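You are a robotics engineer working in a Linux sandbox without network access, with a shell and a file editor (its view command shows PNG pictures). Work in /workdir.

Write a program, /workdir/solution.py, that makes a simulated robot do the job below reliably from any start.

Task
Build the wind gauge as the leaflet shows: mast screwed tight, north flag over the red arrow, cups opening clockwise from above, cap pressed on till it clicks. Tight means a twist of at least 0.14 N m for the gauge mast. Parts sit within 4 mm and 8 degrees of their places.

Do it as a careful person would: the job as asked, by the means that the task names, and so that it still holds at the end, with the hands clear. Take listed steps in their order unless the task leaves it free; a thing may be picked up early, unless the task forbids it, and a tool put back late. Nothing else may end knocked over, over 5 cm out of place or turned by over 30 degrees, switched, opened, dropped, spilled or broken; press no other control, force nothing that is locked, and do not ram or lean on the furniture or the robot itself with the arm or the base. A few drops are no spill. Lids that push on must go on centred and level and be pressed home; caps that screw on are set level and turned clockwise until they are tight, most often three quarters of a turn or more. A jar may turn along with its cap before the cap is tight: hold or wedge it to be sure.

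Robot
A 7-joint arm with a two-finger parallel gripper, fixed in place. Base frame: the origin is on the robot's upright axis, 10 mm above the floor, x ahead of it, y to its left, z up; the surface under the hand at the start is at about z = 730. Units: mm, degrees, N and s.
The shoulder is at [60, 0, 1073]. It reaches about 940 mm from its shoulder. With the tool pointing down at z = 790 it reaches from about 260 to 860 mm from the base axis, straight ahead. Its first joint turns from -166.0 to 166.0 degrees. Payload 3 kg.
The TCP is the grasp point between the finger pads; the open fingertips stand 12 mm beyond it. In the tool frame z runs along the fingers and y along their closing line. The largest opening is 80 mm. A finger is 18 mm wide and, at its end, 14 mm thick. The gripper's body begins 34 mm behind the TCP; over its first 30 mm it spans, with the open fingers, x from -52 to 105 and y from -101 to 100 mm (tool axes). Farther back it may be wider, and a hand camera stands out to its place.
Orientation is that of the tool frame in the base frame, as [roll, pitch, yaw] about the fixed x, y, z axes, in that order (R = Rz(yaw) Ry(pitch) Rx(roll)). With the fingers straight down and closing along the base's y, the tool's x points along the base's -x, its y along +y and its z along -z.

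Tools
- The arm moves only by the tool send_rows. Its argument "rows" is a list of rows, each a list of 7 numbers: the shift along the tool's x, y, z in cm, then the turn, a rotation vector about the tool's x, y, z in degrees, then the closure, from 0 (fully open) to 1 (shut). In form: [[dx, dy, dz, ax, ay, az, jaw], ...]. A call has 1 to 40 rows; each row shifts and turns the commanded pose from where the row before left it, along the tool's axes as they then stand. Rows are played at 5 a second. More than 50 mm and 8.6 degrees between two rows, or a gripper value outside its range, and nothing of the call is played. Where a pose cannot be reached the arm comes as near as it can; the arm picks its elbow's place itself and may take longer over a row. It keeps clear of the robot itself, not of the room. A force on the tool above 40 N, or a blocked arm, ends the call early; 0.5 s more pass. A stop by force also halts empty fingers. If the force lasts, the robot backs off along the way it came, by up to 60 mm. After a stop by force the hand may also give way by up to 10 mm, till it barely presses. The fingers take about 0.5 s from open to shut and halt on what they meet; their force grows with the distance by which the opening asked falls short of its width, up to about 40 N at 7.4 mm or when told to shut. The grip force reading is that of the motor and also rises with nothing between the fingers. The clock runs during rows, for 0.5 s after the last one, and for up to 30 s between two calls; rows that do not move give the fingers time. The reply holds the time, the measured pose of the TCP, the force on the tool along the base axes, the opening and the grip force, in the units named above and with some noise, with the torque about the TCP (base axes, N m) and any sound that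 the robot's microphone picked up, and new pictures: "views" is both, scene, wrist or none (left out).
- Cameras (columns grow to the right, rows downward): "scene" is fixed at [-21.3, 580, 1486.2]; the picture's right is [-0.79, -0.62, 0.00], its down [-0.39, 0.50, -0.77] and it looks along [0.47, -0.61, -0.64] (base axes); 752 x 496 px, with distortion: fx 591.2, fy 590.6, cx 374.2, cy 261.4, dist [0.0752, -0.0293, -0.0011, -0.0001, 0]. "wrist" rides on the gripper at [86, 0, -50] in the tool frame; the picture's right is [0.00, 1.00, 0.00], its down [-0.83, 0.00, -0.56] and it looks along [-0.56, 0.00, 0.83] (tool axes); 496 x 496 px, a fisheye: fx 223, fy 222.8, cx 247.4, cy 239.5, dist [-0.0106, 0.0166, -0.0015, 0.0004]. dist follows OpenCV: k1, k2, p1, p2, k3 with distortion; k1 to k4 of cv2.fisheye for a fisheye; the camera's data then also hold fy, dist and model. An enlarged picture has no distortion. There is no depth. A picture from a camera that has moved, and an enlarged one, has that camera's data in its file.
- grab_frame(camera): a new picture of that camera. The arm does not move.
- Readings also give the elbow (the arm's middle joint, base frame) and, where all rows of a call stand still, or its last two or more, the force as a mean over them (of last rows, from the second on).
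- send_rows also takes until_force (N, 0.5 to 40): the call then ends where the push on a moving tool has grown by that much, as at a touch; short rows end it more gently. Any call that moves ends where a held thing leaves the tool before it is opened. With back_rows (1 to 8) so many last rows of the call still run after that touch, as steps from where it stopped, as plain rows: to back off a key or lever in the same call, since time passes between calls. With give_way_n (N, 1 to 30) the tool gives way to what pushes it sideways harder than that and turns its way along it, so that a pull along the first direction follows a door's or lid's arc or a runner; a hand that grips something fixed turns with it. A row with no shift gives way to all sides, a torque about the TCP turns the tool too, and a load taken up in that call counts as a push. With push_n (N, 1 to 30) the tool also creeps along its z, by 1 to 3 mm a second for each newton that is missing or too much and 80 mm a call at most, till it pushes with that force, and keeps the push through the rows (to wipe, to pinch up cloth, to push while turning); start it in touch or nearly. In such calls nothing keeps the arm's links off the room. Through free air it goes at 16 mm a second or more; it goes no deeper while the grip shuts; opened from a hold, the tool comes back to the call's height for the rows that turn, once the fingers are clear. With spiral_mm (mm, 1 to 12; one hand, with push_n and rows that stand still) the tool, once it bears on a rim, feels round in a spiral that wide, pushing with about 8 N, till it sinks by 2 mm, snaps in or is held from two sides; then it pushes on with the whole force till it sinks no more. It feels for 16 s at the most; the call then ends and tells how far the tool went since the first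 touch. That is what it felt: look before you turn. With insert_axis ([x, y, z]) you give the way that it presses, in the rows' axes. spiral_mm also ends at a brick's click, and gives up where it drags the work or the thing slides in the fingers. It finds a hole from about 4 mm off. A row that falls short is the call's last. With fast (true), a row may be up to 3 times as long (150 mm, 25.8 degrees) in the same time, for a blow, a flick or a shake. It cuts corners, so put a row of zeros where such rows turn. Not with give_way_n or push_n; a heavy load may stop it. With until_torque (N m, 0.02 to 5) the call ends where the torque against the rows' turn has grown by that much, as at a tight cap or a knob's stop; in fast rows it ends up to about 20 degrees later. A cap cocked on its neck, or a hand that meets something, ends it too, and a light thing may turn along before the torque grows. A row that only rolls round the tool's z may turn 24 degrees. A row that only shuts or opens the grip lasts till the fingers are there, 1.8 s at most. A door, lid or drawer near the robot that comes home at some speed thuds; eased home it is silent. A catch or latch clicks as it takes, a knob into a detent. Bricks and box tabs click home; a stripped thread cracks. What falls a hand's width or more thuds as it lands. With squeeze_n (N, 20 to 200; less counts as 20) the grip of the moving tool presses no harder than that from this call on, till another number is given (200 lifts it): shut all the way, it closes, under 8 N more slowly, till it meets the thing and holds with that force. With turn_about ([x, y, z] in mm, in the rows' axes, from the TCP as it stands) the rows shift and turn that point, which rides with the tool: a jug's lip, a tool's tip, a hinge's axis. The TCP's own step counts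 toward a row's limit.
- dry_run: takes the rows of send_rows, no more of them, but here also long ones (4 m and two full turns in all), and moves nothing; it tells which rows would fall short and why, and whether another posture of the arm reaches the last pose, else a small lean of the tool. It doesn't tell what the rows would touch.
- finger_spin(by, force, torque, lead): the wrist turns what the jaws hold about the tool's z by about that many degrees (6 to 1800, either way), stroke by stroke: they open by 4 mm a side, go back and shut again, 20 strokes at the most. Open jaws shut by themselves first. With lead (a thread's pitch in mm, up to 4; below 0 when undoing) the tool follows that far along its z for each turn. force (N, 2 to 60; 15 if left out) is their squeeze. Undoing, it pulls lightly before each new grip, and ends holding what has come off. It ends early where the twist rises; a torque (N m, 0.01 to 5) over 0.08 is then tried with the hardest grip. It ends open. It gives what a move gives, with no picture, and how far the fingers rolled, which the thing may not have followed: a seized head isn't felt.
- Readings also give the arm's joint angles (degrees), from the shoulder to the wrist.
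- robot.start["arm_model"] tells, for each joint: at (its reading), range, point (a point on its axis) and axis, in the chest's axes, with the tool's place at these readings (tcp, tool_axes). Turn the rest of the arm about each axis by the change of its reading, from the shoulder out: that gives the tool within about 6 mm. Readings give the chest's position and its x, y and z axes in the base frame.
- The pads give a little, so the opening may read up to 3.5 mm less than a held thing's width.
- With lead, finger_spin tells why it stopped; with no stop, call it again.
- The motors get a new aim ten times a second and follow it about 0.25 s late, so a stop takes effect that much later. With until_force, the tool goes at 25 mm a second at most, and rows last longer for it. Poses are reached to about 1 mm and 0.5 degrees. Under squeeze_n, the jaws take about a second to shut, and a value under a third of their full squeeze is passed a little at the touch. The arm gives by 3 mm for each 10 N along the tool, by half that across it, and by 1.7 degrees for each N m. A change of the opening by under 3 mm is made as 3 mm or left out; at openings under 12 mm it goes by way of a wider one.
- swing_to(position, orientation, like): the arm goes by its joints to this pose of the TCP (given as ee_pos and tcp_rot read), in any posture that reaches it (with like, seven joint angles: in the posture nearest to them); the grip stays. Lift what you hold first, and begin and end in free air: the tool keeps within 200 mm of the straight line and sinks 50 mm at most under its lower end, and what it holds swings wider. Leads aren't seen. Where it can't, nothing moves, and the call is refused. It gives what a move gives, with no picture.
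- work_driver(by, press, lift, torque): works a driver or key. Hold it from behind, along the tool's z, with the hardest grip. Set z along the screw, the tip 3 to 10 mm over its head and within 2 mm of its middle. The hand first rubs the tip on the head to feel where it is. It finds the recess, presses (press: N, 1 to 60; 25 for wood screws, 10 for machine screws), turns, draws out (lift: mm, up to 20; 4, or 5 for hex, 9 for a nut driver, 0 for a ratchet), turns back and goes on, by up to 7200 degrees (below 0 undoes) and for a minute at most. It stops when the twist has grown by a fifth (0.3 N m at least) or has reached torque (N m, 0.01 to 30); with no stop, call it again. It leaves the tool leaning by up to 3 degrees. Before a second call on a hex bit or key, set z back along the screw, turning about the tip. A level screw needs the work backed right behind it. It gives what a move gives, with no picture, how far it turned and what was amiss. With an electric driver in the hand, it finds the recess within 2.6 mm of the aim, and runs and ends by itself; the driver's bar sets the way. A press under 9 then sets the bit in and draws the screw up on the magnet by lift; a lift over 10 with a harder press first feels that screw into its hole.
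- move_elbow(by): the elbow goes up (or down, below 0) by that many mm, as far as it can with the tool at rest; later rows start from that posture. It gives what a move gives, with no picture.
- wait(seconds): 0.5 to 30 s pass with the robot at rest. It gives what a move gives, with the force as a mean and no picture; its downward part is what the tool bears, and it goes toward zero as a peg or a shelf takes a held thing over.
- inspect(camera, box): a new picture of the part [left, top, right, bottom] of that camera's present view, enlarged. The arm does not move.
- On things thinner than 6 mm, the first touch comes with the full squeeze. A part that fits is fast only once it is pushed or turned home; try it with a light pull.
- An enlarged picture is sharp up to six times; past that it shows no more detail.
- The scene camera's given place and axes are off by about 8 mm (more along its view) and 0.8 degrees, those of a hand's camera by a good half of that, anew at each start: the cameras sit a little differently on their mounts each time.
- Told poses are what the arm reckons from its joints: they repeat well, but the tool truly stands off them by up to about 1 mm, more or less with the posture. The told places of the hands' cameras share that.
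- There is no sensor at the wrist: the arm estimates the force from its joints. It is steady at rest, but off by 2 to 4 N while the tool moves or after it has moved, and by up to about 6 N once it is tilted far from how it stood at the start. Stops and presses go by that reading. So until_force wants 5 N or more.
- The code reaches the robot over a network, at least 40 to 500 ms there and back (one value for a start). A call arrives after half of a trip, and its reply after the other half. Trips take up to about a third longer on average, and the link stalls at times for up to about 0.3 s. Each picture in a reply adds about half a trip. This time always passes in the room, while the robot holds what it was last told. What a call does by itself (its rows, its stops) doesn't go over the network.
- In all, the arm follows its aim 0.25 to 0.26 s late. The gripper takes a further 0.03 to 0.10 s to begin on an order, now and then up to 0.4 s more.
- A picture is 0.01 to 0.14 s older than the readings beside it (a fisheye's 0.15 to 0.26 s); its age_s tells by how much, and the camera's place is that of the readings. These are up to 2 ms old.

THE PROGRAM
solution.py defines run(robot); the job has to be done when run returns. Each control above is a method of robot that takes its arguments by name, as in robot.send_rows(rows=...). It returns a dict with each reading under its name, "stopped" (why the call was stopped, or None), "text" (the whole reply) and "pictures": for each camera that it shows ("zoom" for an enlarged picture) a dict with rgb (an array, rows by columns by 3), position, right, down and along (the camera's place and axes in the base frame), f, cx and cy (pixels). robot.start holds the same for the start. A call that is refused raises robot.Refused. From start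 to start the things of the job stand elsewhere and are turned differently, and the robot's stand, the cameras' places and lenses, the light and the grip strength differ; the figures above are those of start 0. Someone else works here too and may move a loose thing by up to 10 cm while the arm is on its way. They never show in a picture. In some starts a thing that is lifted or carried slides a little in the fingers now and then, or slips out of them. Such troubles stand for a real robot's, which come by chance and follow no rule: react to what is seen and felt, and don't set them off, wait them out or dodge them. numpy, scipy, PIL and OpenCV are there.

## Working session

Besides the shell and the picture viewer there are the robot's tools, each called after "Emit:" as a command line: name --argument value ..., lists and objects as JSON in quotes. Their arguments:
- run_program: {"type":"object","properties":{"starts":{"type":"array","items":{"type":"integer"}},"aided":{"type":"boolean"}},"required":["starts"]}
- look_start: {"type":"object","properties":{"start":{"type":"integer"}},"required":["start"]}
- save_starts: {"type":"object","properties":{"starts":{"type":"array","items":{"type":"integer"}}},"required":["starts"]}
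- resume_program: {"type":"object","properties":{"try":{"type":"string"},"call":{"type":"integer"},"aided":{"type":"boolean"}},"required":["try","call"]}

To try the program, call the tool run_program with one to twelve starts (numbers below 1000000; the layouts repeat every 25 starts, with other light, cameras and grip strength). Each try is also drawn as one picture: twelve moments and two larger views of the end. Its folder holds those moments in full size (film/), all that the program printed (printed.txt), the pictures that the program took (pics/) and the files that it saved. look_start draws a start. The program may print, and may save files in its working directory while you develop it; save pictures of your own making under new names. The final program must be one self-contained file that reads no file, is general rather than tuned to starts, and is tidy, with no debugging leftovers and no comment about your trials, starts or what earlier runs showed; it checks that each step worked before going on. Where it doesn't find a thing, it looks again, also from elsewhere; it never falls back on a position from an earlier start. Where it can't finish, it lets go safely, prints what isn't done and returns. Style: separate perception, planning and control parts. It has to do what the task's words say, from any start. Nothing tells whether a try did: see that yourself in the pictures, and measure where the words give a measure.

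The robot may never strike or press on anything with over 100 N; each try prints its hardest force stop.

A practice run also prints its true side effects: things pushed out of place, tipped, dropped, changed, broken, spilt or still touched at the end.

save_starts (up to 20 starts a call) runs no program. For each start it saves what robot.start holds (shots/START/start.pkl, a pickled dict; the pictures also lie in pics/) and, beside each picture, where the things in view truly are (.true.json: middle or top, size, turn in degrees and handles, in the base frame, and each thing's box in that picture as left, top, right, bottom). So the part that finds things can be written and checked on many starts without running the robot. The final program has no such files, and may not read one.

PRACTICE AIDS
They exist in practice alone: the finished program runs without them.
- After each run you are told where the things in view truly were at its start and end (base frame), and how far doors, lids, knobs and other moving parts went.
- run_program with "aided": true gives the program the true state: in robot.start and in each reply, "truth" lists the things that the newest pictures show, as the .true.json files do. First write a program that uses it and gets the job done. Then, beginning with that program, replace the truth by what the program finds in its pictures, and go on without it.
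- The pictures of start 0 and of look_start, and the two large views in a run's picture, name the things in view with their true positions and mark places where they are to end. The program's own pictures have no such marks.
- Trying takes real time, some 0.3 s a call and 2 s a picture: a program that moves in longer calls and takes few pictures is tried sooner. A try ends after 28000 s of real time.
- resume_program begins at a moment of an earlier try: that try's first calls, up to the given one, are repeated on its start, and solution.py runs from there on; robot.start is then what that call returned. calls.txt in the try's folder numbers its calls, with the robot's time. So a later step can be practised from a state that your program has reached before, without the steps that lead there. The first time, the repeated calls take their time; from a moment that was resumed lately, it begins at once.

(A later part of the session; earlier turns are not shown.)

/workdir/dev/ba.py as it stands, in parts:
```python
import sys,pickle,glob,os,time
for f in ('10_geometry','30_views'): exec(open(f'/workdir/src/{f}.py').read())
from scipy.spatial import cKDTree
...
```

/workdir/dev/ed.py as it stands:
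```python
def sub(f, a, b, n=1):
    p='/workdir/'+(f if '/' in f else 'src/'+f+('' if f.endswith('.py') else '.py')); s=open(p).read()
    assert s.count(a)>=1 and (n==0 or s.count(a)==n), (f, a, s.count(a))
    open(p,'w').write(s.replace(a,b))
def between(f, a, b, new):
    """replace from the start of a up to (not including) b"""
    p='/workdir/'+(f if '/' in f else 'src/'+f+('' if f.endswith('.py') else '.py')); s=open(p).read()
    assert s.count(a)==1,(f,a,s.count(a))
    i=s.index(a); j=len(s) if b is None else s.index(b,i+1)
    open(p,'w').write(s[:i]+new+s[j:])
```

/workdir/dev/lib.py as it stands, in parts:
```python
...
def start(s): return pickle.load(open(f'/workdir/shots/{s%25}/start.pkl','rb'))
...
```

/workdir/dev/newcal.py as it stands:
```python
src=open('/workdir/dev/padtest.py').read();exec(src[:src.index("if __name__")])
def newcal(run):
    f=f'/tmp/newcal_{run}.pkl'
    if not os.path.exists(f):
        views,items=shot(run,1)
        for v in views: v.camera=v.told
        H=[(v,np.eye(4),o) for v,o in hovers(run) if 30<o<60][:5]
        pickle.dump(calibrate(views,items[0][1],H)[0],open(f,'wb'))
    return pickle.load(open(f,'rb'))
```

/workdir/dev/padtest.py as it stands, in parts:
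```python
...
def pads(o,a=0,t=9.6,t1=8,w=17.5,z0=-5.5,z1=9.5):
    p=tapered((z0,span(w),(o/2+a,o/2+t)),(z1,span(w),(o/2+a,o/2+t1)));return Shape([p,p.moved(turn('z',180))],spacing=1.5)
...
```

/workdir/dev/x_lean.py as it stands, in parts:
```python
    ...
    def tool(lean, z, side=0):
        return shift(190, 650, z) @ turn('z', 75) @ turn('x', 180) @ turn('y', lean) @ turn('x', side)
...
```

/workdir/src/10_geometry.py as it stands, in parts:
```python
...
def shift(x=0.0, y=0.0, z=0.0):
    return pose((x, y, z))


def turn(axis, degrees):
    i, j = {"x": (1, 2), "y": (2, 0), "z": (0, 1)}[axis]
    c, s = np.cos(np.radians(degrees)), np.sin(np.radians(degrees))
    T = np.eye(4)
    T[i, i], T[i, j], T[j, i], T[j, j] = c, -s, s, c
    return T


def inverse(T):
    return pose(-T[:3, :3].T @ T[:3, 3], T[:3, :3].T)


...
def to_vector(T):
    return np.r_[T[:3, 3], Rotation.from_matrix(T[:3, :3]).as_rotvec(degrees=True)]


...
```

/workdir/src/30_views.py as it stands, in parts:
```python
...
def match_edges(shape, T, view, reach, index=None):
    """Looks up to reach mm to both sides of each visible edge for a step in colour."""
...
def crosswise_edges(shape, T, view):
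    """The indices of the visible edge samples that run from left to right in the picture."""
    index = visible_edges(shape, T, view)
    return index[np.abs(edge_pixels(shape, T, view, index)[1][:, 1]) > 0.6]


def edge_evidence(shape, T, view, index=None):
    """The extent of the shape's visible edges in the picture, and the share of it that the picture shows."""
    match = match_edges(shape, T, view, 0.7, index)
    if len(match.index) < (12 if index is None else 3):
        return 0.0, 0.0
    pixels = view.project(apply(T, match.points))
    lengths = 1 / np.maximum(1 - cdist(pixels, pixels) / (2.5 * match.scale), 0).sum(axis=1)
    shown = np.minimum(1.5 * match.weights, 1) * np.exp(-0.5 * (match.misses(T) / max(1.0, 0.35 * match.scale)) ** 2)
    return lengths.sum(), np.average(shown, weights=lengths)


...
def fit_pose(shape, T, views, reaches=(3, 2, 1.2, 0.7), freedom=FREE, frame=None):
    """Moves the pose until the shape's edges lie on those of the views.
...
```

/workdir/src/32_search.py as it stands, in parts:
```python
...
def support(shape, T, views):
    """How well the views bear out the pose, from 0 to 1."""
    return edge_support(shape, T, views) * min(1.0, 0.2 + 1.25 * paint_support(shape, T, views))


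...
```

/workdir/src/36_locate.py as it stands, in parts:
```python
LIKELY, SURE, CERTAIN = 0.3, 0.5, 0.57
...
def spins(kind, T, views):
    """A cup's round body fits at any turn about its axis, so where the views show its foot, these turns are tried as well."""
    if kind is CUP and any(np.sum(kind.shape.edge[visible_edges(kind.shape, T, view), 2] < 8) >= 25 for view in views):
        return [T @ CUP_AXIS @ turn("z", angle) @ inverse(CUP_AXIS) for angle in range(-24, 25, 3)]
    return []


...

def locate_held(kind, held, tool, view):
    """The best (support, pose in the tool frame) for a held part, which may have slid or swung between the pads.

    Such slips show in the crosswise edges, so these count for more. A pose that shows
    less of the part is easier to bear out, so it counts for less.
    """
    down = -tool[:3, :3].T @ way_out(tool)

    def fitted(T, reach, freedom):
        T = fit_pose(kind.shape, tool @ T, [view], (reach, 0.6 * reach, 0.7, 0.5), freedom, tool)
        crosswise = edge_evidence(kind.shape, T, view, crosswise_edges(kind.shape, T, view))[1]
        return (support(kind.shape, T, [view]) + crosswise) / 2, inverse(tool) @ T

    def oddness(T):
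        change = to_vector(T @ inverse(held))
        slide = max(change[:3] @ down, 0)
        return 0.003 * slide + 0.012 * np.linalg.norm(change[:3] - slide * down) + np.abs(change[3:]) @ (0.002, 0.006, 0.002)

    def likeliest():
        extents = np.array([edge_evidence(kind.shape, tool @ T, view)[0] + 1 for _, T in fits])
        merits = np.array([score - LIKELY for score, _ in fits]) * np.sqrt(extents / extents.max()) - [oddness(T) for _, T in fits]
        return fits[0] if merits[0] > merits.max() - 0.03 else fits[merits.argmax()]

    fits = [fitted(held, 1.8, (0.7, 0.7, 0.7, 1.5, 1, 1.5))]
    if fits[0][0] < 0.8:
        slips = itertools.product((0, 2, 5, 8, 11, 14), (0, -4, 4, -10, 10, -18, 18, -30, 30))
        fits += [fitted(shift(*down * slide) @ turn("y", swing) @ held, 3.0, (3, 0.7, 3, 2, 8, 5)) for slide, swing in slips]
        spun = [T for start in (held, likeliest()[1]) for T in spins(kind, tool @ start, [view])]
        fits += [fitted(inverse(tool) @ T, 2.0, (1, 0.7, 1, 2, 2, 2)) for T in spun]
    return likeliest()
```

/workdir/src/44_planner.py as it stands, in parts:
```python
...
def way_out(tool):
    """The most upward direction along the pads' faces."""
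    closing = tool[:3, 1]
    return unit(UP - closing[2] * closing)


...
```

View /workdir/pics/a.png

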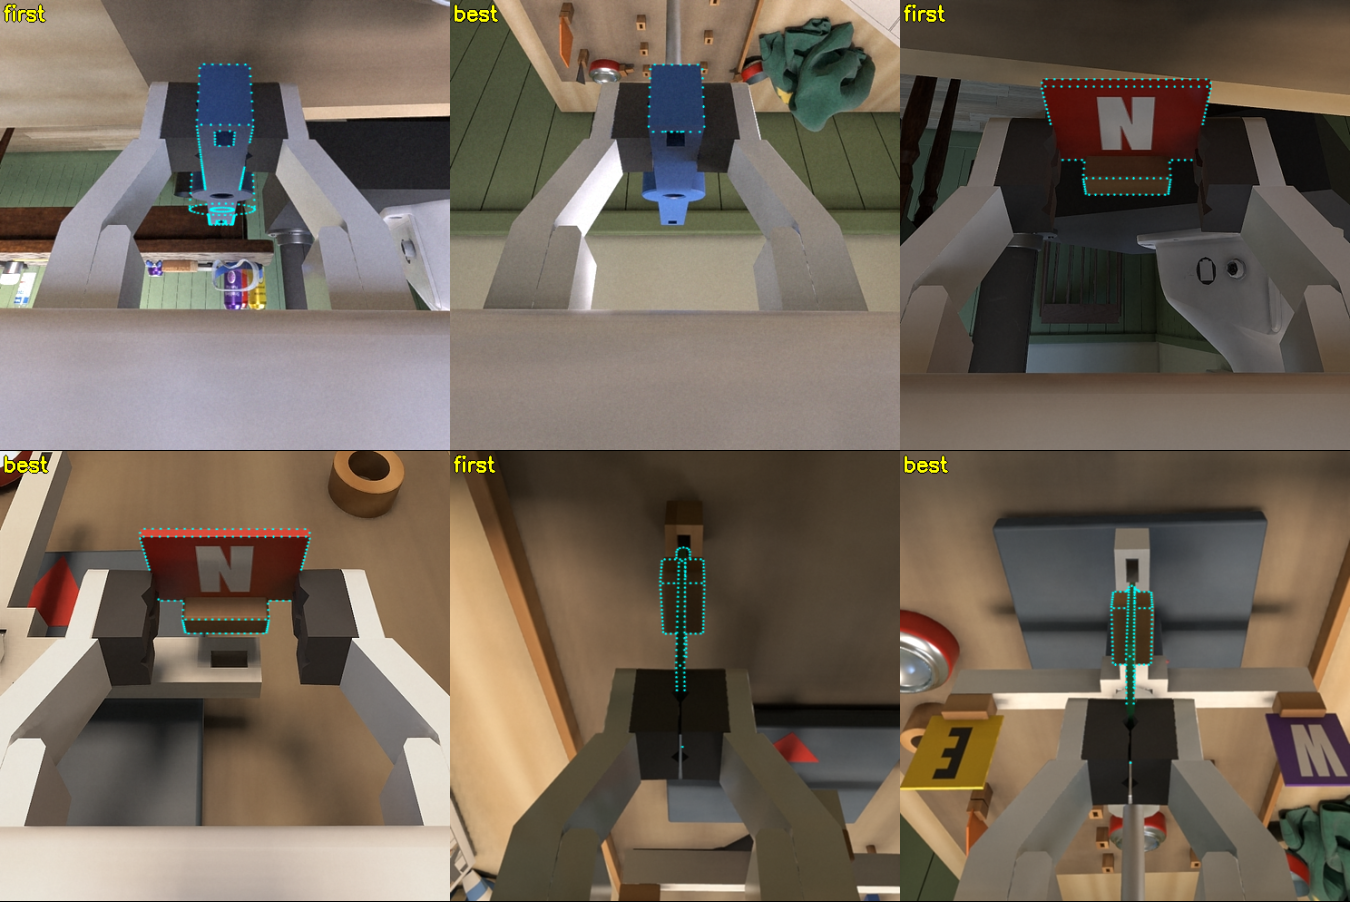

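```bash
cd /workdir && cat > /tmp/e.py <<'EOF'
exec(open('/workdir/dev/ed.py').read())
sub('30_views','def edge_evidence(shape, T, view, index=None):','def edge_evidence(shape, T, view, index=None, slack=0.7):')
sub('30_views','match_edges(shape, T, view, 0.7, index)','match_edges(shape, T, view, slack, index)')
sub('30_views','max(1.0, 0.35 * match.scale)','max(1.0, slack / 2 * match.scale)')
between('36_locate','def locate_held(',None,'''def locate_held(kind, held, tool, view):
    """The best (support, pose in the tool frame) for a held part, which may have slid or swung between the pads.

    Such slips show in the crosswise edges, so these count for more. A pose that shows
    less of the part is easier to bear out, so it counts for less.
    """
    shape = kind.shape
    ways = np.array([-tool[:3, :3].T @ way_out(tool), (0, 0, 1)])

    def glanced(T, slack):
        return *edge_evidence(shape, T, view, crosswise_edges(shape, T, view), slack), T

    def fitted(T):
        T = fit_pose(shape, T, [view], (1.8, 1.1, 0.7, 0.5), (0.8, 0.5, 0.8, 1.5, 1.5, 1.5), tool)
        return edge_evidence(shape, T, view)[0], (support(shape, T, [view]) + glanced(T, 0.7)[1]) / 2, T

    def oddness(T):
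        change = to_vector(inverse(tool) @ T @ inverse(held))
        slides = np.maximum(ways @ change[:3], 0)
        strays = np.linalg.norm(change[:3] - slides[:, None] * ways, axis=1)
        return np.min(0.004 * slides + 0.02 * strays) + np.abs(change[3:]) @ (0.002, 0.006, 0.002)

    def merits(trials):
        most = max(extent for extent, _, _ in trials) + 1
        return np.array([(score - LIKELY) * np.sqrt((extent + 1) / most) - oddness(T) for extent, score, T in trials])

    def likeliest():
        return fits[np.argmax(merits(fits) + 0.03 * (np.arange(len(fits)) == 0))]

    fits = [fitted(tool @ held)]
    if fits[0][1] < 0.8:
        slips = itertools.product(ways, range(-4, 15, 2), range(-30, 31, 3))
        glances = [glanced(tool @ shift(*way * slide) @ turn("y", swing) @ held, 1.6) for way, slide, swing in slips]
        fits += [fitted(glances[k][2]) for k in np.argsort(-merits(glances))[:30]]
        fits += [fitted(T) for start in (fits[0], likeliest()) for T in spins(kind, start[2], [view])]
    _, score, T = likeliest()
    return score, inverse(tool) @ T
''')
EOF
python3 /tmp/e.py; time python3 dev/heldtest6.py 025 026
```

```text
25 25 74 east flag 0.85 diff [ 2.5  0.2 -1.2] probes 1 True slip [-0.2 -0.1  3.2]
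25 25 83 south flag 0.70 diff [ 1.1 -0.  -1.4] probes 1 True slip [-0.1 -1.9  0.1]
25 25 102 vane boom 0.83 diff [-16.1   0.2 -16.9] probes 1 True slip [-0.2  0.2  0.1]
25 25 125 vane boom 0.52 diff [-17.   -0.5 -31.4] probes 1 True slip [-0.1  0.  -0.1]
25 26 88 south flag 0.67 diff [ 2.3 -0.  -2. ] probes 1 True slip [-0.1 -2.   3. ]
25 26 112 vane pointer 0.60 diff [ 2.   0.1 -4. ] probes 1 True slip [-0. -4.  3.]
25 26 148 wind cup 0.57 diff [ 0.2 -0.2  2.9] probes 2 True slip [-0.1 -0.3  2.8]
25 27 61 north flag 0.72 diff [ 1.7  0.3 -0.7] probes 1 True slip [0.2 0.6 1.3]
25 27 111 brass bearing 0.83 diff [ 2.3 -0.3 -1.5] probes 1 True slip [0.2 0.3 0.2]
25 27 119 vane boom 0.76 diff [-2.3  0.1  2.9] probes 1 True slip [-2.9  2.7  0.4]
25 27 137 vane tail 0.56 diff [-2.3 -0.2  1.6] probes 1 True slip [-0.1  1.9 -2.9]
25 27 200 wind cup 0.46 diff [-0.6 -5.9  2.5] probes 11 False slip [-1.4  1.3  0.1]
25 27 228 wind cup 0.58 diff [-0.   0.   0.2] probes 11 False slip [-0.1  0.4  0.4]
25 27 266 mast cap 0.68 diff [ 1.9 -0.2 -1. ] probes 2 True slip [-0.2 -0.1  0.1]
25 28 100 brass bearing 0.90 diff [ 1.8  0.1 -1.6] probes 1 True slip [ 0.  -0.1  0. ]
25 32 23 compass cross 0.81 diff [-1.3 -0.2  0.8] probes 1 True slip [-0.  -0.3 -0.1]
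25 32 89 south flag 0.67 diff [ 0.2  0.1 -1.7] probes 1 True slip [ 0.2 -1.9  0.1]
25 32 97 brass bearing 0.80 diff [ 1.6  0.  -1.1] probes 1 True slip [ 1.4 -1.3  0.1]
25 32 149 wind cup 0.57 diff [ 1.7  0.2 -0.3] probes 1 True slip [-0.   0.2 -0. ]
25 33 11 wind cup 0.62 diff [-1.2 12.7 -2. ] probes 2 True slip [-1.9  0.3  2.2]
25 33 91 south flag 0.77 diff [ 0.7 -0.  -1.6] probes 1 True slip [ 0.3 -1.7  0.5]
25 33 128 vane tail 0.71 diff [-1.9  0.1 -0.2] probes 1 True slip [ 0.2  0.1 -2.8]
25 33 170 vane tail 0.49 diff [3.4 0.3 6.1] probes 1 True slip [-0.1 13.9 -9.1]
25 36 65 east flag 0.61 diff [0.1 0.1 0. ] probes 10 True slip [0.1 0.2 0.2]
25 36 100 brass bearing 0.85 diff [ 2.8  0.5 -2.1] probes 1 True slip [ 0.  -0.1  0.1]
25 36 120 vane pointer 0.61 diff [ 2.1  0.2 -1.9] probes 1 True slip [ 0.  -1.9  3. ]
25 36 178 wind cup 0.60 diff [-1.1  0.6  1.5] probes 2 True slip [ 0.1 -0.5 -0. ]
25 38 30 south flag 0.73 diff [ 1.   0.1 -0.3] probes 6 True slip [-0.6 -1.  -0.5]
25 38 138 vane tail 0.63 diff [30.1 -1.7 12. ] probes 1 True slip [-0.1  7.9 -0.1]
25 38 162 brass bearing 0.83 diff [ 1.7 -0.1 -1.1] probes 2 True slip [ 1.5 -1.4  0.1]
25 38 192 vane pointer 0.71 diff [-0.1 -1.7 -4. ] probes 10 True slip [-0.  -4.  -0.1]
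25 38 279 wind cup 0.75 diff [-0.7  2.8 -0.2] probes 5 True slip [ 0.4 -0.7  0.4]
25 39 38 south flag 0.87 diff [ 1.5 -0.1 -1. ] probes 1 True slip [ 1.4 -0.9  0.5]
25 39 45 south flag 0.64 diff [-2.   0.1  0.4] probes 1 True slip [ 0.2  0.1 -2.9]
25 39 79 east flag 0.87 diff [-0.9  0.1  1.3] probes 1 True slip [ 0.4  0.6 -2.3]
25 39 101 brass bearing 0.79 diff [ 5.4 -0.5 -2.1] probes 1 False slip [0.3 0.4 0.2]
25 39 107 brass bearing 0.80 diff [ 1.9  0.1 -1.8] probes 1 True slip [0.1 0.1 0. ]
25 39 123 vane pointer 0.72 diff [ 0.1 -0.1 -2. ] probes 1 True slip [ 0.1 -2.   0. ]
25 45 114 brass bearing 0.68 diff [ 3.3 -0.1 -2.4] probes 1 True slip [-0.6 -0.6  2.9]
25 45 140 vane tail 0.63 diff [-0.1 -0.   1.8] probes 1 True slip [-0.2  1.9  0.2]
25 45 186 wind cup 0.63 diff [ 1.6 -1.2 -2.4] probes 3 True slip [-0.4 -0.2  0.3]
25 48 122 vane tail 0.59 diff [-2.1 -0.  -0.3] probes 1 True slip [-0.  -0.  -2.9]
25 48 151 wind cup 0.60 diff [ 1.3  0.1 -1.4] probes 4 True slip [-0.4 -0.3  0.2]
25 48 167 wind cup 0.55 diff [-0.7 -8.5  0.1] probes 11 False slip [ 0.1 -0.1 -0.4]
26 25 52 south flag 0.62 diff [ 1.7 -0.  -0.5] probes 3 True slip [ 0. -0.  0.]
26 25 131 vane boom 0.69 diff [ 4.6 -0.3  7.4] probes 1 True slip [1.4 3.  7.2]
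26 25 198 wind cup 0.71 diff [-0.  -0.   0.1] probes 4 True slip [ 0.  -0.6 -0.4]
26 30 94 vane boom 0.79 diff [-1.5  0.1  0.5] probes 1 True slip [ 0.5  0.5 -2.6]
26 31 85 south flag 0.72 diff [-1.8 -0.   0.4] probes 1 True slip [ 0.1  0.1 -2.8]
26 31 137 three-armed rotor 0.81 diff [ 0.  0. -0.] probes 9 True slip [0.  0.4 0.2]
26 33 43 north flag 0.88 diff [-1.  -0.   1.4] probes 1 True slip [-0.2  1.9 -6.2]
26 34 46 south flag 0.70 diff [-2.9 -0.   1.2] probes 1 True slip [-0.1 -0.2 -3.2]
26 34 108 west flag 0.69 diff [-0.4  0.1 -0.1] probes 5 True slip [-0.2 -0.3 -0.3]
26 34 125 south flag 0.61 diff [-5.3 -0.   1.9] probes 11 False slip [-0.1 -0.2 -0.1]
26 34 177 west flag 0.65 diff [ 1.6 -0.  -1.9] probes 1 True slip [ 0.1 -1.9  0.2]
26 34 241 wind cup 0.70 diff [ 1.6  0.6 -0.4] probes 1 True slip [-0.8  1.1  0.1]
26 34 251 wind cup 0.62 diff [ 1.4 -0.2 -1.9] probes 5 True slip [ 0.3  0.1 -0.2]
26 34 269 wind cup 0.59 diff [-1.   0.7  1.5] probes 1 True slip [-0.3  1.3  2.9]
26 34 291 mast cap 0.50 diff [-0.5 -0.  -0.1] probes 11 False slip [-0.1 -0.1 -0. ]
26 34 317 mast cap 0.52 diff [ 0.8 -0.  -0.2] probes 11 False slip [ 0.  -0.   3.2]
26 34 343 mast cap 0.58 diff [-1.5  0.1 -0.2] probes 11 False slip [ -0.5   1.4 -12.1]
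26 34 369 mast cap 0.54 diff [-0.1 -0.1 -0. ] probes 11 False slip [-0.1 -0.  -0. ]
26 35 18 gauge mast 0.76 diff [ 1.1  0.  -2.1] probes 1 True slip [-0.4 -1.9  0.3]
26 35 141 wind cup 0.56 diff [-0.6  0.2  2.9] probes 1 True slip [-0.3 -0.7  0.3]
26 38 63 west flag 0.84 diff [ 0.1 -0.  -0.1] probes 4 True slip [-0.1  0.2  0.2]
26 38 76 west flag 0.75 diff [ 1.4  0.  -1.2] probes 1 True slip [ 0.  -4.   0.1]
26 38 87 east flag 0.90 diff [ 0.5  0.2 -0.2] probes 4 True slip [-0.1 -0.4 -0.3]
26 38 110 brass bearing 0.82 diff [ 4.2  0.4 -1. ] probes 4 True slip [ 1.8 -0.9  0.2]
26 38 140 vane pointer 0.72 diff [ 1.2 -0.3 -1. ] probes 1 True slip [-0.1 -2.2  2.9]
26 38 150 vane tail 0.68 diff [ 7.5 -1.4  1.5] probes 11 False slip [-0.1 -0.1 -0.2]
26 38 208 vane tail 0.61 diff [-1.3 -0.9  1. ] probes 1 True slip [0.6 2.6 0.1]
26 38 226 three-armed rotor 0.81 diff [-0.9  0.3  0.3] probes 11 False slip [ 0.2 -1.3  0.4]
26 38 260 wind cup 0.43 diff [-0.   0.5  7.7] probes 1 True slip [-0.5  1.5  6.3]
26 38 270 wind cup 0.64 diff [0.1 0.  1. ] probes 11 False slip [-0.3 -0.4  0. ]
26 38 296 wind cup 0.67 diff [-1.3  0.5  1.2] probes 1 True slip [ 0.2 -0.6 -0.4]
26 39 63 north flag 0.65 diff [-1.7  0.1  0.6] probes 1 True slip [-0. -0. -3.]
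26 39 112 vane pointer 0.65 diff [-0.4 -0.  -0.8] probes 5 True slip [ 0.2 -1.9  0.1]
26 39 157 wind cup 0.41 diff [ 0.  -0.1 -5.5] probes 1 True slip [ 0.  -1.9 -3.5]
26 42 123 vane pointer 0.55 diff [-1.6 -0.   0.3] probes 1 True slip [ 0.  -0.  -2.9]
26 46 21 compass cross 0.94 diff [-0. -0.  0.] probes 5 True slip [0.2 0.3 0.1]
26 46 96 south flag 0.69 diff [-2.2  0.   0.1] probes 1 True slip [ 0.1  0.  -2.9]
26 46 115 vane boom 0.78 diff [ 0. -0.  0.] probes 4 True slip [-0.1 -0.1  0.1]
26 46 129 vane pointer 0.77 diff [-1.4  0.   0.5] probes 1 True slip [ 0.1 -0.  -2.9]
26 46 139 vane tail 0.71 diff [ 1.9  0.1 -1.4] probes 1 True slip [-0.1 -2.1  2.8]
26 49 78 south flag 0.48 diff [-0.2 -0.1  0.5] probes 5 True slip [ 0.9 11.9 -0.2]
26 49 113 vane pointer 0.59 diff [-1.7 -0.1  0.6] probes 1 True slip [ 0.1  0.1 -2.9]
451 [0.41 0.52 0.6  0.75]
real	7m21.016s
user	13m35.187s
sys	0m9.420s
```

```bash
cd /workdir && wc -l src/*.py && cat src/36_locate.py
```

```text
   250 src/10_geometry.py
   206 src/20_kit.py
   232 src/30_views.py
   262 src/32_search.py
    62 src/34_calibrate.py
   154 src/36_locate.py
   106 src/40_arm.py
   161 src/42_world.py
   442 src/44_planner.py
    99 src/46_leaflet.py
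   162 src/50_control.py
   293 src/52_scout.py
   298 src/54_handler.py
   144 src/60_job.py
  2871 total


LIKELY, SURE, CERTAIN = 0.3, 0.5, 0.57


def levelled(kind, T, views):
    """(Support, pose) with the part set flat, where it is nearly so and the views bear that out as well."""
    middle = apply(T, kind.shape.middle)
    views = showing(views, middle)[:3]
    score = support(kind.shape, T, views)
    if not kind.period and abs(T[2, 2]) < 0.7:
        T = T @ turn("z", heading(T[2, :2]) - 90)
    if kind.period == 180 and T[2, 1] < -0.5:
        T = T @ turn("z", 180)
    up = max((T[:3, :3] @ rest[2, :3] for rest in kind.rests + kind.falls), key=lambda v: v[2])
    tilt = angle_between(up, UP)
    stands_on_tenon = kind.has_tenon and T[2, 2] > 0.7
    if np.radians(tilt) * kind.shape.radius < 5 and not stands_on_tenon:
        flat = from_vector(np.r_[middle, unit(np.cross(up, UP)) * tilt]) @ shift(*-middle) @ T
        flat = fit_pose(kind.shape, flat, views, (2, 1.2, 0.7), LEVEL)
        flat_score = support(kind.shape, flat, views)
        if flat_score > score - 0.03:
            return flat_score, flat
    return score, T


def homes(kind, base):
    """The poses in which the tray's fittings hold a part of this kind."""
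    if kind is MAST:
        return [base @ MAST_RING]
    if kind in (TAIL, POINTER):
        return [base @ holder @ shift(z=ARM_HEIGHT) @ turn("z", yaw) for holder in HOLDERS for yaw in (0, 180)]
    return []


def polished(kind, T, views):
    """The best of the fits that begin a little off this pose."""
    middle = apply(T, kind.shape.middle)
    jolts = np.random.default_rng(0).normal(0, (2, 2, 4, 2, 2, 160 / kind.shape.radius), (10, 6))
    return max((refine(kind.shape, shift(*middle) @ from_vector(jolt) @ shift(*-middle) @ T, views) for jolt in jolts),
               key=lambda fit: fit[0])


def spins(kind, T, views):
    """A cup's round body fits at any turn about its axis, so where the views show its foot, these turns are tried as well."""
    if kind is CUP and any(np.sum(kind.shape.edge[visible_edges(kind.shape, T, view), 2] < 8) >= 25 for view in views):
        return [T @ CUP_AXIS @ turn("z", angle) @ inverse(CUP_AXIS) for angle in range(-24, 25, 3)]
    return []


def locate(kind, views, guesses, spots, reach, likelihood):
    """The best (support, pose) for a part: at one of the guessed poses, or else near one of the spots."""
    def guessed():
        tried = [refine(kind.shape, T, views) for T in guesses]
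        return [right_side_up(fit, views) if kind is CUP else fit for fit in tried]

    def best_polished():
        return [polished(kind, T, views) for score, T in fits[:4] if score > LIKELY - 0.05]

    fits = []
    for stage in (guessed, functools.partial(search, kind, views, spots, reach), best_polished,
                  functools.partial(search, kind, views, spots, reach, unusual=True), best_polished):
        weighed = [(score * likelihood(T), T) for score, T in stage()]
        fits = sorted(fits + [fit for fit in weighed if fit[0] > 0], key=lambda fit: -fit[0])
        if fits and fits[0][0] > CERTAIN:
            break
    if not fits:
        return 0.0, None
    _, T = max((refine(kind.shape, P, views) for P in spins(kind, fits[0][1], views)), key=lambda fit: fit[0], default=fits[0])
    return levelled(kind, T, views)


def locate_standing(kind, T, views):
    """The best (support, pose) for a thing that stands flat on the tray, near this pose."""
    template = Template(kind.shape)
    starts = [T] + [template.slid(T @ turn("z", yaw), view, 15)[1] for view in views for yaw in (-6, -3, 0, 3, 6)]
    poses = [fit_pose(kind.shape, P, views, (2.5, 1.5, 1.0, 0.7), (5, 5, 0.5, 0.01, 0.01, 3)) for P in starts]
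    return max(((support(kind.shape, P, views), P) for P in poses), key=lambda fit: fit[0])


def locate_seated(kind, T, views, rises):
    """The best (support, pose) for a part that should sit at this pose. It may stand higher by a rise, or have spun."""
    freedom = (0.7, 0.7, 0.7, 2, 2, 10) if kind in SPINNERS else (1, 1, 1, 1, 1, 1.5)

    def fitted(start):
        P = fit_pose(kind.shape, start, views, (3, 2, 1.2, 0.7), freedom, pose(start[:3, 3]))
        return support(kind.shape, P, views), P

    expected = fitted(T)
    if expected[0] > 0.7:
        return expected
    template = Template(kind.shape)
    starts = [T @ shift(z=rise) for rise in rises] + [template.slid(T, view, 5)[1] for view in views]
    if kind in SPINNERS:
        starts += [T @ turn("z", wrap(yaw, kind.period)) for yaw in range(0, kind.period, 4)]
    other = max(map(fitted, starts), key=lambda fit: fit[0], default=expected)
    return other if other[0] > max(1.1 * expected[0] + 0.05, LIKELY + 0.1) else expected


def locate_below(kind, T, view):
    """The best (support, pose) for a part that lies within a few mm of this pose."""
    starts = [shift(x, y) @ T for x, y in itertools.product((0, -1.6, 1.6), repeat=2)]
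    poses = [fit_pose(kind.shape, P, [view], (2, 1.2, 0.7), (1.5, 1.5, 0.3, 0.5, 0.5, 2)) for P in starts]
    return max(((support(kind.shape, P, [view]), P) for P in poses), key=lambda fit: fit[0] - 0.02 * gap(fit[1], T)[0])


def locate_leaflet(view, base):
    """The pose of the leaflet, which stands behind the tray, or None."""
    template = Template(LEAFLET.shape)
    guesses = [template.slid(base @ shift(0, y, TABLE_LEVEL) @ turn("z", yaw), view, 70)
               for y in range(150, 300, 15) for yaw in range(-30, 31)]
    poses = [fit_pose(LEAFLET.shape, T, [view], (12, 8, 4, 2), (30, 30, 0.01, 0.01, 0.01, 10))
             for _, T in distinct(guesses, LEAFLET.shape, 8, 8)]
    T = max(poses, key=lambda P: edge_support(LEAFLET.shape, P, [view]))
    return T if edge_support(LEAFLET.shape, T, [view]) > 0.4 else None


def locate_held(kind, held, tool, view):
    """The best (support, pose in the tool frame) for a held part, which may have slid or swung between the pads.

    Such slips show in the crosswise edges, so these count for more. A pose that shows
    less of the part is easier to bear out, so it counts for less.
    """
    shape = kind.shape
    ways = np.array([-tool[:3, :3].T @ way_out(tool), (0, 0, 1)])

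    def glanced(T, slack):
        return *edge_evidence(shape, T, view, crosswise_edges(shape, T, view), slack), T

    def fitted(T):
        T = fit_pose(shape, T, [view], (1.8, 1.1, 0.7, 0.5), (0.8, 0.5, 0.8, 1.5, 1.5, 1.5), tool)
        return edge_evidence(shape, T, view)[0], (support(shape, T, [view]) + glanced(T, 0.7)[1]) / 2, T

    def oddness(T):
        change = to_vector(inverse(tool) @ T @ inverse(held))
        slides = np.maximum(ways @ change[:3], 0)
        strays = np.linalg.norm(change[:3] - slides[:, None] * ways, axis=1)
        return np.min(0.004 * slides + 0.02 * strays) + np.abs(change[3:]) @ (0.002, 0.006, 0.002)

    def merits(trials):
        most = max(extent for extent, _, _ in trials) + 1
        return np.array([(score - LIKELY) * np.sqrt((extent + 1) / most) - oddness(T) for extent, score, T in trials])

    def likeliest():
        return fits[np.argmax(merits(fits) + 0.03 * (np.arange(len(fits)) == 0))]

    fits = [fitted(tool @ held)]
    if fits[0][1] < 0.8:
        slips = itertools.product(ways, range(-4, 15, 2), range(-30, 31, 3))
        glances = [glanced(tool @ shift(*way * slide) @ turn("y", swing) @ held, 1.6) for way, slide, swing in slips]
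        fits += [fitted(glances[k][2]) for k in np.argsort(-merits(glances))[:30]]
        fits += [fitted(T) for start in (fits[0], likeliest()) for T in spins(kind, start[2], [view])]
    _, score, T = likeliest()
    return score, inverse(tool) @ T
```

```bash
cd /workdir && diff old/src_026/36_locate.py src/36_locate.py; cat dev/heldtest6.py; cat dev/lib.py
```

```text
121c121,122
<     A pose that shows less of the part is easier to bear out, so it counts for less.
---
>     Such slips show in the crosswise edges, so these count for more. A pose that shows
>     less of the part is easier to bear out, so it counts for less.
123c124,125
<     down = -tool[:3, :3].T @ way_out(tool)
---
>     shape = kind.shape
>     ways = np.array([-tool[:3, :3].T @ way_out(tool), (0, 0, 1)])
125,127c127,132
<     def fitted(T, reach, freedom):
<         T = fit_pose(kind.shape, tool @ T, [view], (reach, 0.6 * reach, 0.7, 0.5), freedom, tool)
<         return support(kind.shape, T, [view]), inverse(tool) @ T
---
>     def glanced(T, slack):
>         return *edge_evidence(shape, T, view, crosswise_edges(shape, T, view), slack), T
> 
>     def fitted(T):
>         T = fit_pose(shape, T, [view], (1.8, 1.1, 0.7, 0.5), (0.8, 0.5, 0.8, 1.5, 1.5, 1.5), tool)
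>         return edge_evidence(shape, T, view)[0], (support(shape, T, [view]) + glanced(T, 0.7)[1]) / 2, T
130,132c135,142
<         change = to_vector(T @ inverse(held))
<         slide = max(change[:3] @ down, 0)
<         return 0.003 * slide + 0.012 * np.linalg.norm(change[:3] - slide * down) + np.abs(change[3:]) @ (0.002, 0.006, 0.002)
---
>         change = to_vector(inverse(tool) @ T @ inverse(held))
>         slides = np.maximum(ways @ change[:3], 0)
>         strays = np.linalg.norm(change[:3] - slides[:, None] * ways, axis=1)
>         return np.min(0.004 * slides + 0.02 * strays) + np.abs(change[3:]) @ (0.002, 0.006, 0.002)
> 
>     def merits(trials):
>         most = max(extent for extent, _, _ in trials) + 1
>         return np.array([(score - LIKELY) * np.sqrt((extent + 1) / most) - oddness(T) for extent, score, T in trials])
135,145c145,154
<         extents = np.array([edge_evidence(kind.shape, tool @ T, view)[0] + 1 for _, T in fits])
<         merits = np.array([score - LIKELY for score, _ in fits]) * np.sqrt(extents / extents.max()) - [oddness(T) for _, T in fits]
<         return fits[0] if merits[0] > merits.max() - 0.03 else fits[merits.argmax()]
< 
<     fits = [fitted(held, 1.8, (0.7, 0.7, 0.7, 1.5, 1, 1.5))]
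<     if fits[0][0] < 0.8:
<         slips = itertools.product((0, 2, 5, 8, 11, 14), (0, -4, 4, -10, 10, -18, 18, -30, 30))
<         fits += [fitted(shift(*down * slide) @ turn("y", swing) @ held, 3.0, (3, 0.7, 3, 2, 8, 5)) for slide, swing in slips]
<         spun = [T for start in (held, likeliest()[1]) for T in spins(kind, tool @ start, [view])]
<         fits += [fitted(inverse(tool) @ T, 2.0, (1, 0.7, 1, 2, 2, 2)) for T in spun]
<     return likeliest()
---
>         return fits[np.argmax(merits(fits) + 0.03 * (np.arange(len(fits)) == 0))]
> 
>     fits = [fitted(tool @ held)]
>     if fits[0][1] < 0.8:
>         slips = itertools.product(ways, range(-4, 15, 2), range(-30, 31, 3))
>         glances = [glanced(tool @ shift(*way * slide) @ turn("y", swing) @ held, 1.6) for way, slide, swing in slips]
>         fits += [fitted(glances[k][2]) for k in np.argsort(-merits(glances))[:30]]
>         fits += [fitted(T) for start in (fits[0], likeliest()) for T in spins(kind, start[2], [view])]
>     _, score, T = likeliest()
>     return score, inverse(tool) @ T
exec(open('/workdir/dev/newcal.py').read())
def chains(run):
    """first two held fits of each grip"""
    shuts=[];cs={c[1]:c for c in cases(run)};cur=None
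    for l in open(f'/workdir/runs/{run}/log.txt'):
        w=l.split()
        if w[2]=='shut': cur=dict(c=[],n=0,ok=False);shuts.append(cur)
        elif w[2][0]=='#' and w[3]=='held' and cur['n']==0: cur['c'].append(cs[int(w[2][1:])])
        elif w[2]=='enter': cur['n']+=1
        elif w[2]=='home': cur['ok']=True
    return [s for s in shuts if s['n'] and s['c']]
def one(run):
    out=[]
    for s in chains(run):
        held=None;sc=[]
        for c in s['c']:
            kind,h,tool,view=load(c);old=from_vector(c[3])@h
            D=inverse(tool)@view.told@newcal(run)@inverse(view.camera)@tool;view.camera=view.told@newcal(run)
            if held is None: held=h0=shift(D[0,3],0,D[2,3])@h
            score,held=locate_held(kind,held,tool,view);sc.append(score)
        tip=(0,0,kind.shape.low[2]);d=apply(held,tip)-apply(D@old,tip)
        out.append((run,c[1],kind.name,sc,d,s['n'],s['ok'],to_vector(held@inverse(h0)),tool@held))
    return out
if __name__=='__main__':
    runs=[os.path.basename(d) for r in sys.argv[1:] for d in sorted(glob.glob(f'/workdir/runs/{r}_start*'))]
    res=[x for o in Pool(2).map(one,runs,1) for x in o];pickle.dump(res,open('/tmp/held6.pkl','wb'))
    for r,n,k,sc,d,m,ok,ch,T in res:
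        if np.linalg.norm(d[[0,2]])>1.5 or m>3: print(r[1:3],r[-2:],n,k,'%.2f'%min(sc),'diff',d.round(1),'probes',m,ok,'slip',ch[[0,2,4]].round(1))
    print(len(res),np.percentile([min(r[3]) for r in res],(0,2,10,50)))
import os;os.environ["OPENBLAS_NUM_THREADS"]="1"
import sys,glob,pickle,time,json,os
for f in sorted(glob.glob('/workdir/src/*.py')): exec(compile(open(f).read(),f,'exec'))
np.set_printoptions(suppress=True,precision=2,linewidth=160)
def data(s):
    return pickle.load(open(sorted(glob.glob(f'/workdir/runs/*_start{s}/data.pkl'))[-1],'rb'))
SETS=[0,2,3,7,8,11,13,14,17,20,23,24]
def things(s):
    seen={}
    for c in ['scene','wrist']:
        for t in json.load(open(f'/workdir/shots/{s%25}/pics/000_{c}.true.json'))['things']:
            seen[(t['name'],tuple(t['centre']))]=t
    return [seen[k] for k in sorted(seen)]
def draw(view,items,scale=1,text=None):
    im=cv2.resize(view.rgb,None,fx=scale,fy=scale,interpolation=cv2.INTER_CUBIC).copy()
    for shape,T in items:
        i=visible_edges(shape,T,view)
        for p in (view.project(apply(T,shape.edge[i]))+.5)*scale-.5: cv2.circle(im,tuple((p*8).round().astype(int).tolist()),5,(0,255,255),-1,cv2.LINE_AA,3)
    if text: cv2.putText(im,text,(3,22),0,.75,(0,0,0),4);cv2.putText(im,text,(3,22),0,.75,(255,255,0),2)
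    return im
def mont(ims,cols,S,out='/workdir/pics/a.png'):
    H=int(S*max(i.shape[0]/max(i.shape[:2]) for i in ims))+1
    W=np.zeros((H*((len(ims)+cols-1)//cols),S*cols,3),'u1')
    for i,im in enumerate(ims):
        f=S/max(im.shape[:2]);im=cv2.resize(im,None,fx=f,fy=f,interpolation=cv2.INTER_AREA)[:H,:S]
        W[i//cols*H:i//cols*H+im.shape[0],i%cols*S:i%cols*S+im.shape[1]]=im
    cv2.imwrite(out,W[...,::-1])
def calibrated(s):
    d=data(s);f=f'/tmp/cal{s}.pkl'
    if not os.path.exists(f):
        vs=[View(d[k],camera_pose(d[k])) for k in d if k.startswith('cal')]
        E,B=calibrate(vs,d['B']@from_vector([3,-2,2,0,0,1]),[]);pickle.dump((E,B),open(f,'wb'))
        print(s,to_vector(E),to_vector(inverse(d['B'])@B),np.array([edge_support(BASE.shape,B,[v]) for v in vs]))
    E,B=pickle.load(open(f,'rb'))
    return d,{k:View(z,camera_pose(z)@E) for k,z in d.items() if isinstance(z,dict) and 'rgb' in z},B
cv2.setNumThreads(1)
def kind_of(n): return [k for k in KINDS if k.name==n][0]
def err(kind,T,T0):
    M=shift(*kind.shape.middle) if kind.period==360 else shift(z=kind.shape.middle[2])
    return min((gap(T@S@M,T0@M) for S in kind.twins(2)),key=lambda g:g[1])
def scene_view(c):
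    u,v=np.meshgrid(np.arange(752.),np.arange(496.));f=c['f']
    px=lens_pixels(c,np.c_[(u.ravel()-c['cx']),(v.ravel()-c['cy']),u.ravel()*0+f]).reshape(496,752,2)
    return View(dict(c,rgb=sample(c['rgb'],px)),camera_pose(c))
def start(s): return pickle.load(open(f'/workdir/shots/{s%25}/start.pkl','rb'))
def true_base(s):
    m=[t for t in things(s) if t['name']=='gauge mast'][0]
    return shift(*m['centre'][:2],m['foot_top_z'][0])@turn('z',m['yaw'])@shift(-100,150)
def world_of(s):
    truth=pickle.load(open('/workdir/dev/truth.pkl','rb'))
    d,V,B=calibrated(s);K=Kinematics(d['start']);W=World(B);left=list(truth[s]);W.leaflet=B@shift(0,200,-9)
    for p in W.parts:
        i=[e[0] for e in left].index(p.kind.name);p.pose=left.pop(i)[1]
        if p.kind.period==180 and p.pose[2,1]<-.5: p.pose=p.pose@turn('z',180)
    R=Router(K,W);return W,K,R,Planner(R)
def _shape(i):
    if isinstance(i,tuple): return hand_outline(i[1])
    if isinstance(i,int): return FITTINGS[i][0]
    return [k for k in KINDS+[BASE,LEAFLET,HOLDER] if k.name==i][0].shape
def shot(run,n,blockers=True):
    """views and items of overlay n of a run"""
    d=pickle.load(open(f'/workdir/runs/{run}/ov/{n:03d}.pkl','rb'));views=[]
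    for v in d['views']:
        T=v['told'];pic=dict(rgb=cv2.imread(_pics(run)[v["call"]])[...,::-1].copy(),f=v['f'],cx=v['centre'][0],cy=v['centre'][1],position=T[:3,3],right=T[:3,0],down=T[:3,1],along=T[:3,2])
        w=View(pic,v['camera']);w.blockers=[(_shape(i),P) for i,P in v['blockers'][:None if blockers else 1]];views.append(w)
    return views,[(_shape(i),P) for i,P in d['items']]
def world_at(run,n):
    w=pickle.load(open([f for f in sorted(glob.glob(f'/workdir/runs/{run}/ov/w*.pkl')) if int(f[-8:-4])<=max(n,60)][-1],'rb'))
    K=Kinematics.__new__(Kinematics);K.__dict__.update(w['kin']);W=World(w['tray']);W.base.pose=w['base'];W.leaflet=w['leaflet']
    for p,(T,m) in zip(W.parts,w['parts']): p.pose,p.mounted=T,m
    R=Router(K,W);P=Planner(R);P.shunned=w['shunned'];return W,K,R,P
@functools.lru_cache(None)
def _pics(run):
    calls=[int(l.split()[0]) for l in open(f'/workdir/runs/{run}/io.txt') if l.split()[1]=='inspect']
    files=sorted(glob.glob(f'/workdir/runs/{run}/pics/*_zoom.png'),key=lambda f:int(os.path.basename(f).split('_')[0]))
    return dict(zip(calls[::-1],files[::-1]))
def log(*a): pass
def recal(run):
    f=f'/tmp/recal_{run}.pkl'
    if not os.path.exists(f):
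        views,_=shot(run,1)
        for v in views: v.camera=v.told
        pickle.dump(calibrate(views,true_base(int(run.split('start')[1])),[]),open(f,'wb'))
    return pickle.load(open(f,'rb'))
for _c in (Seat,Part,Kind,Hold,Grip,Goal,Transfer): _c.__repr__=lambda s:'<%s>'%type(s).__name__
```

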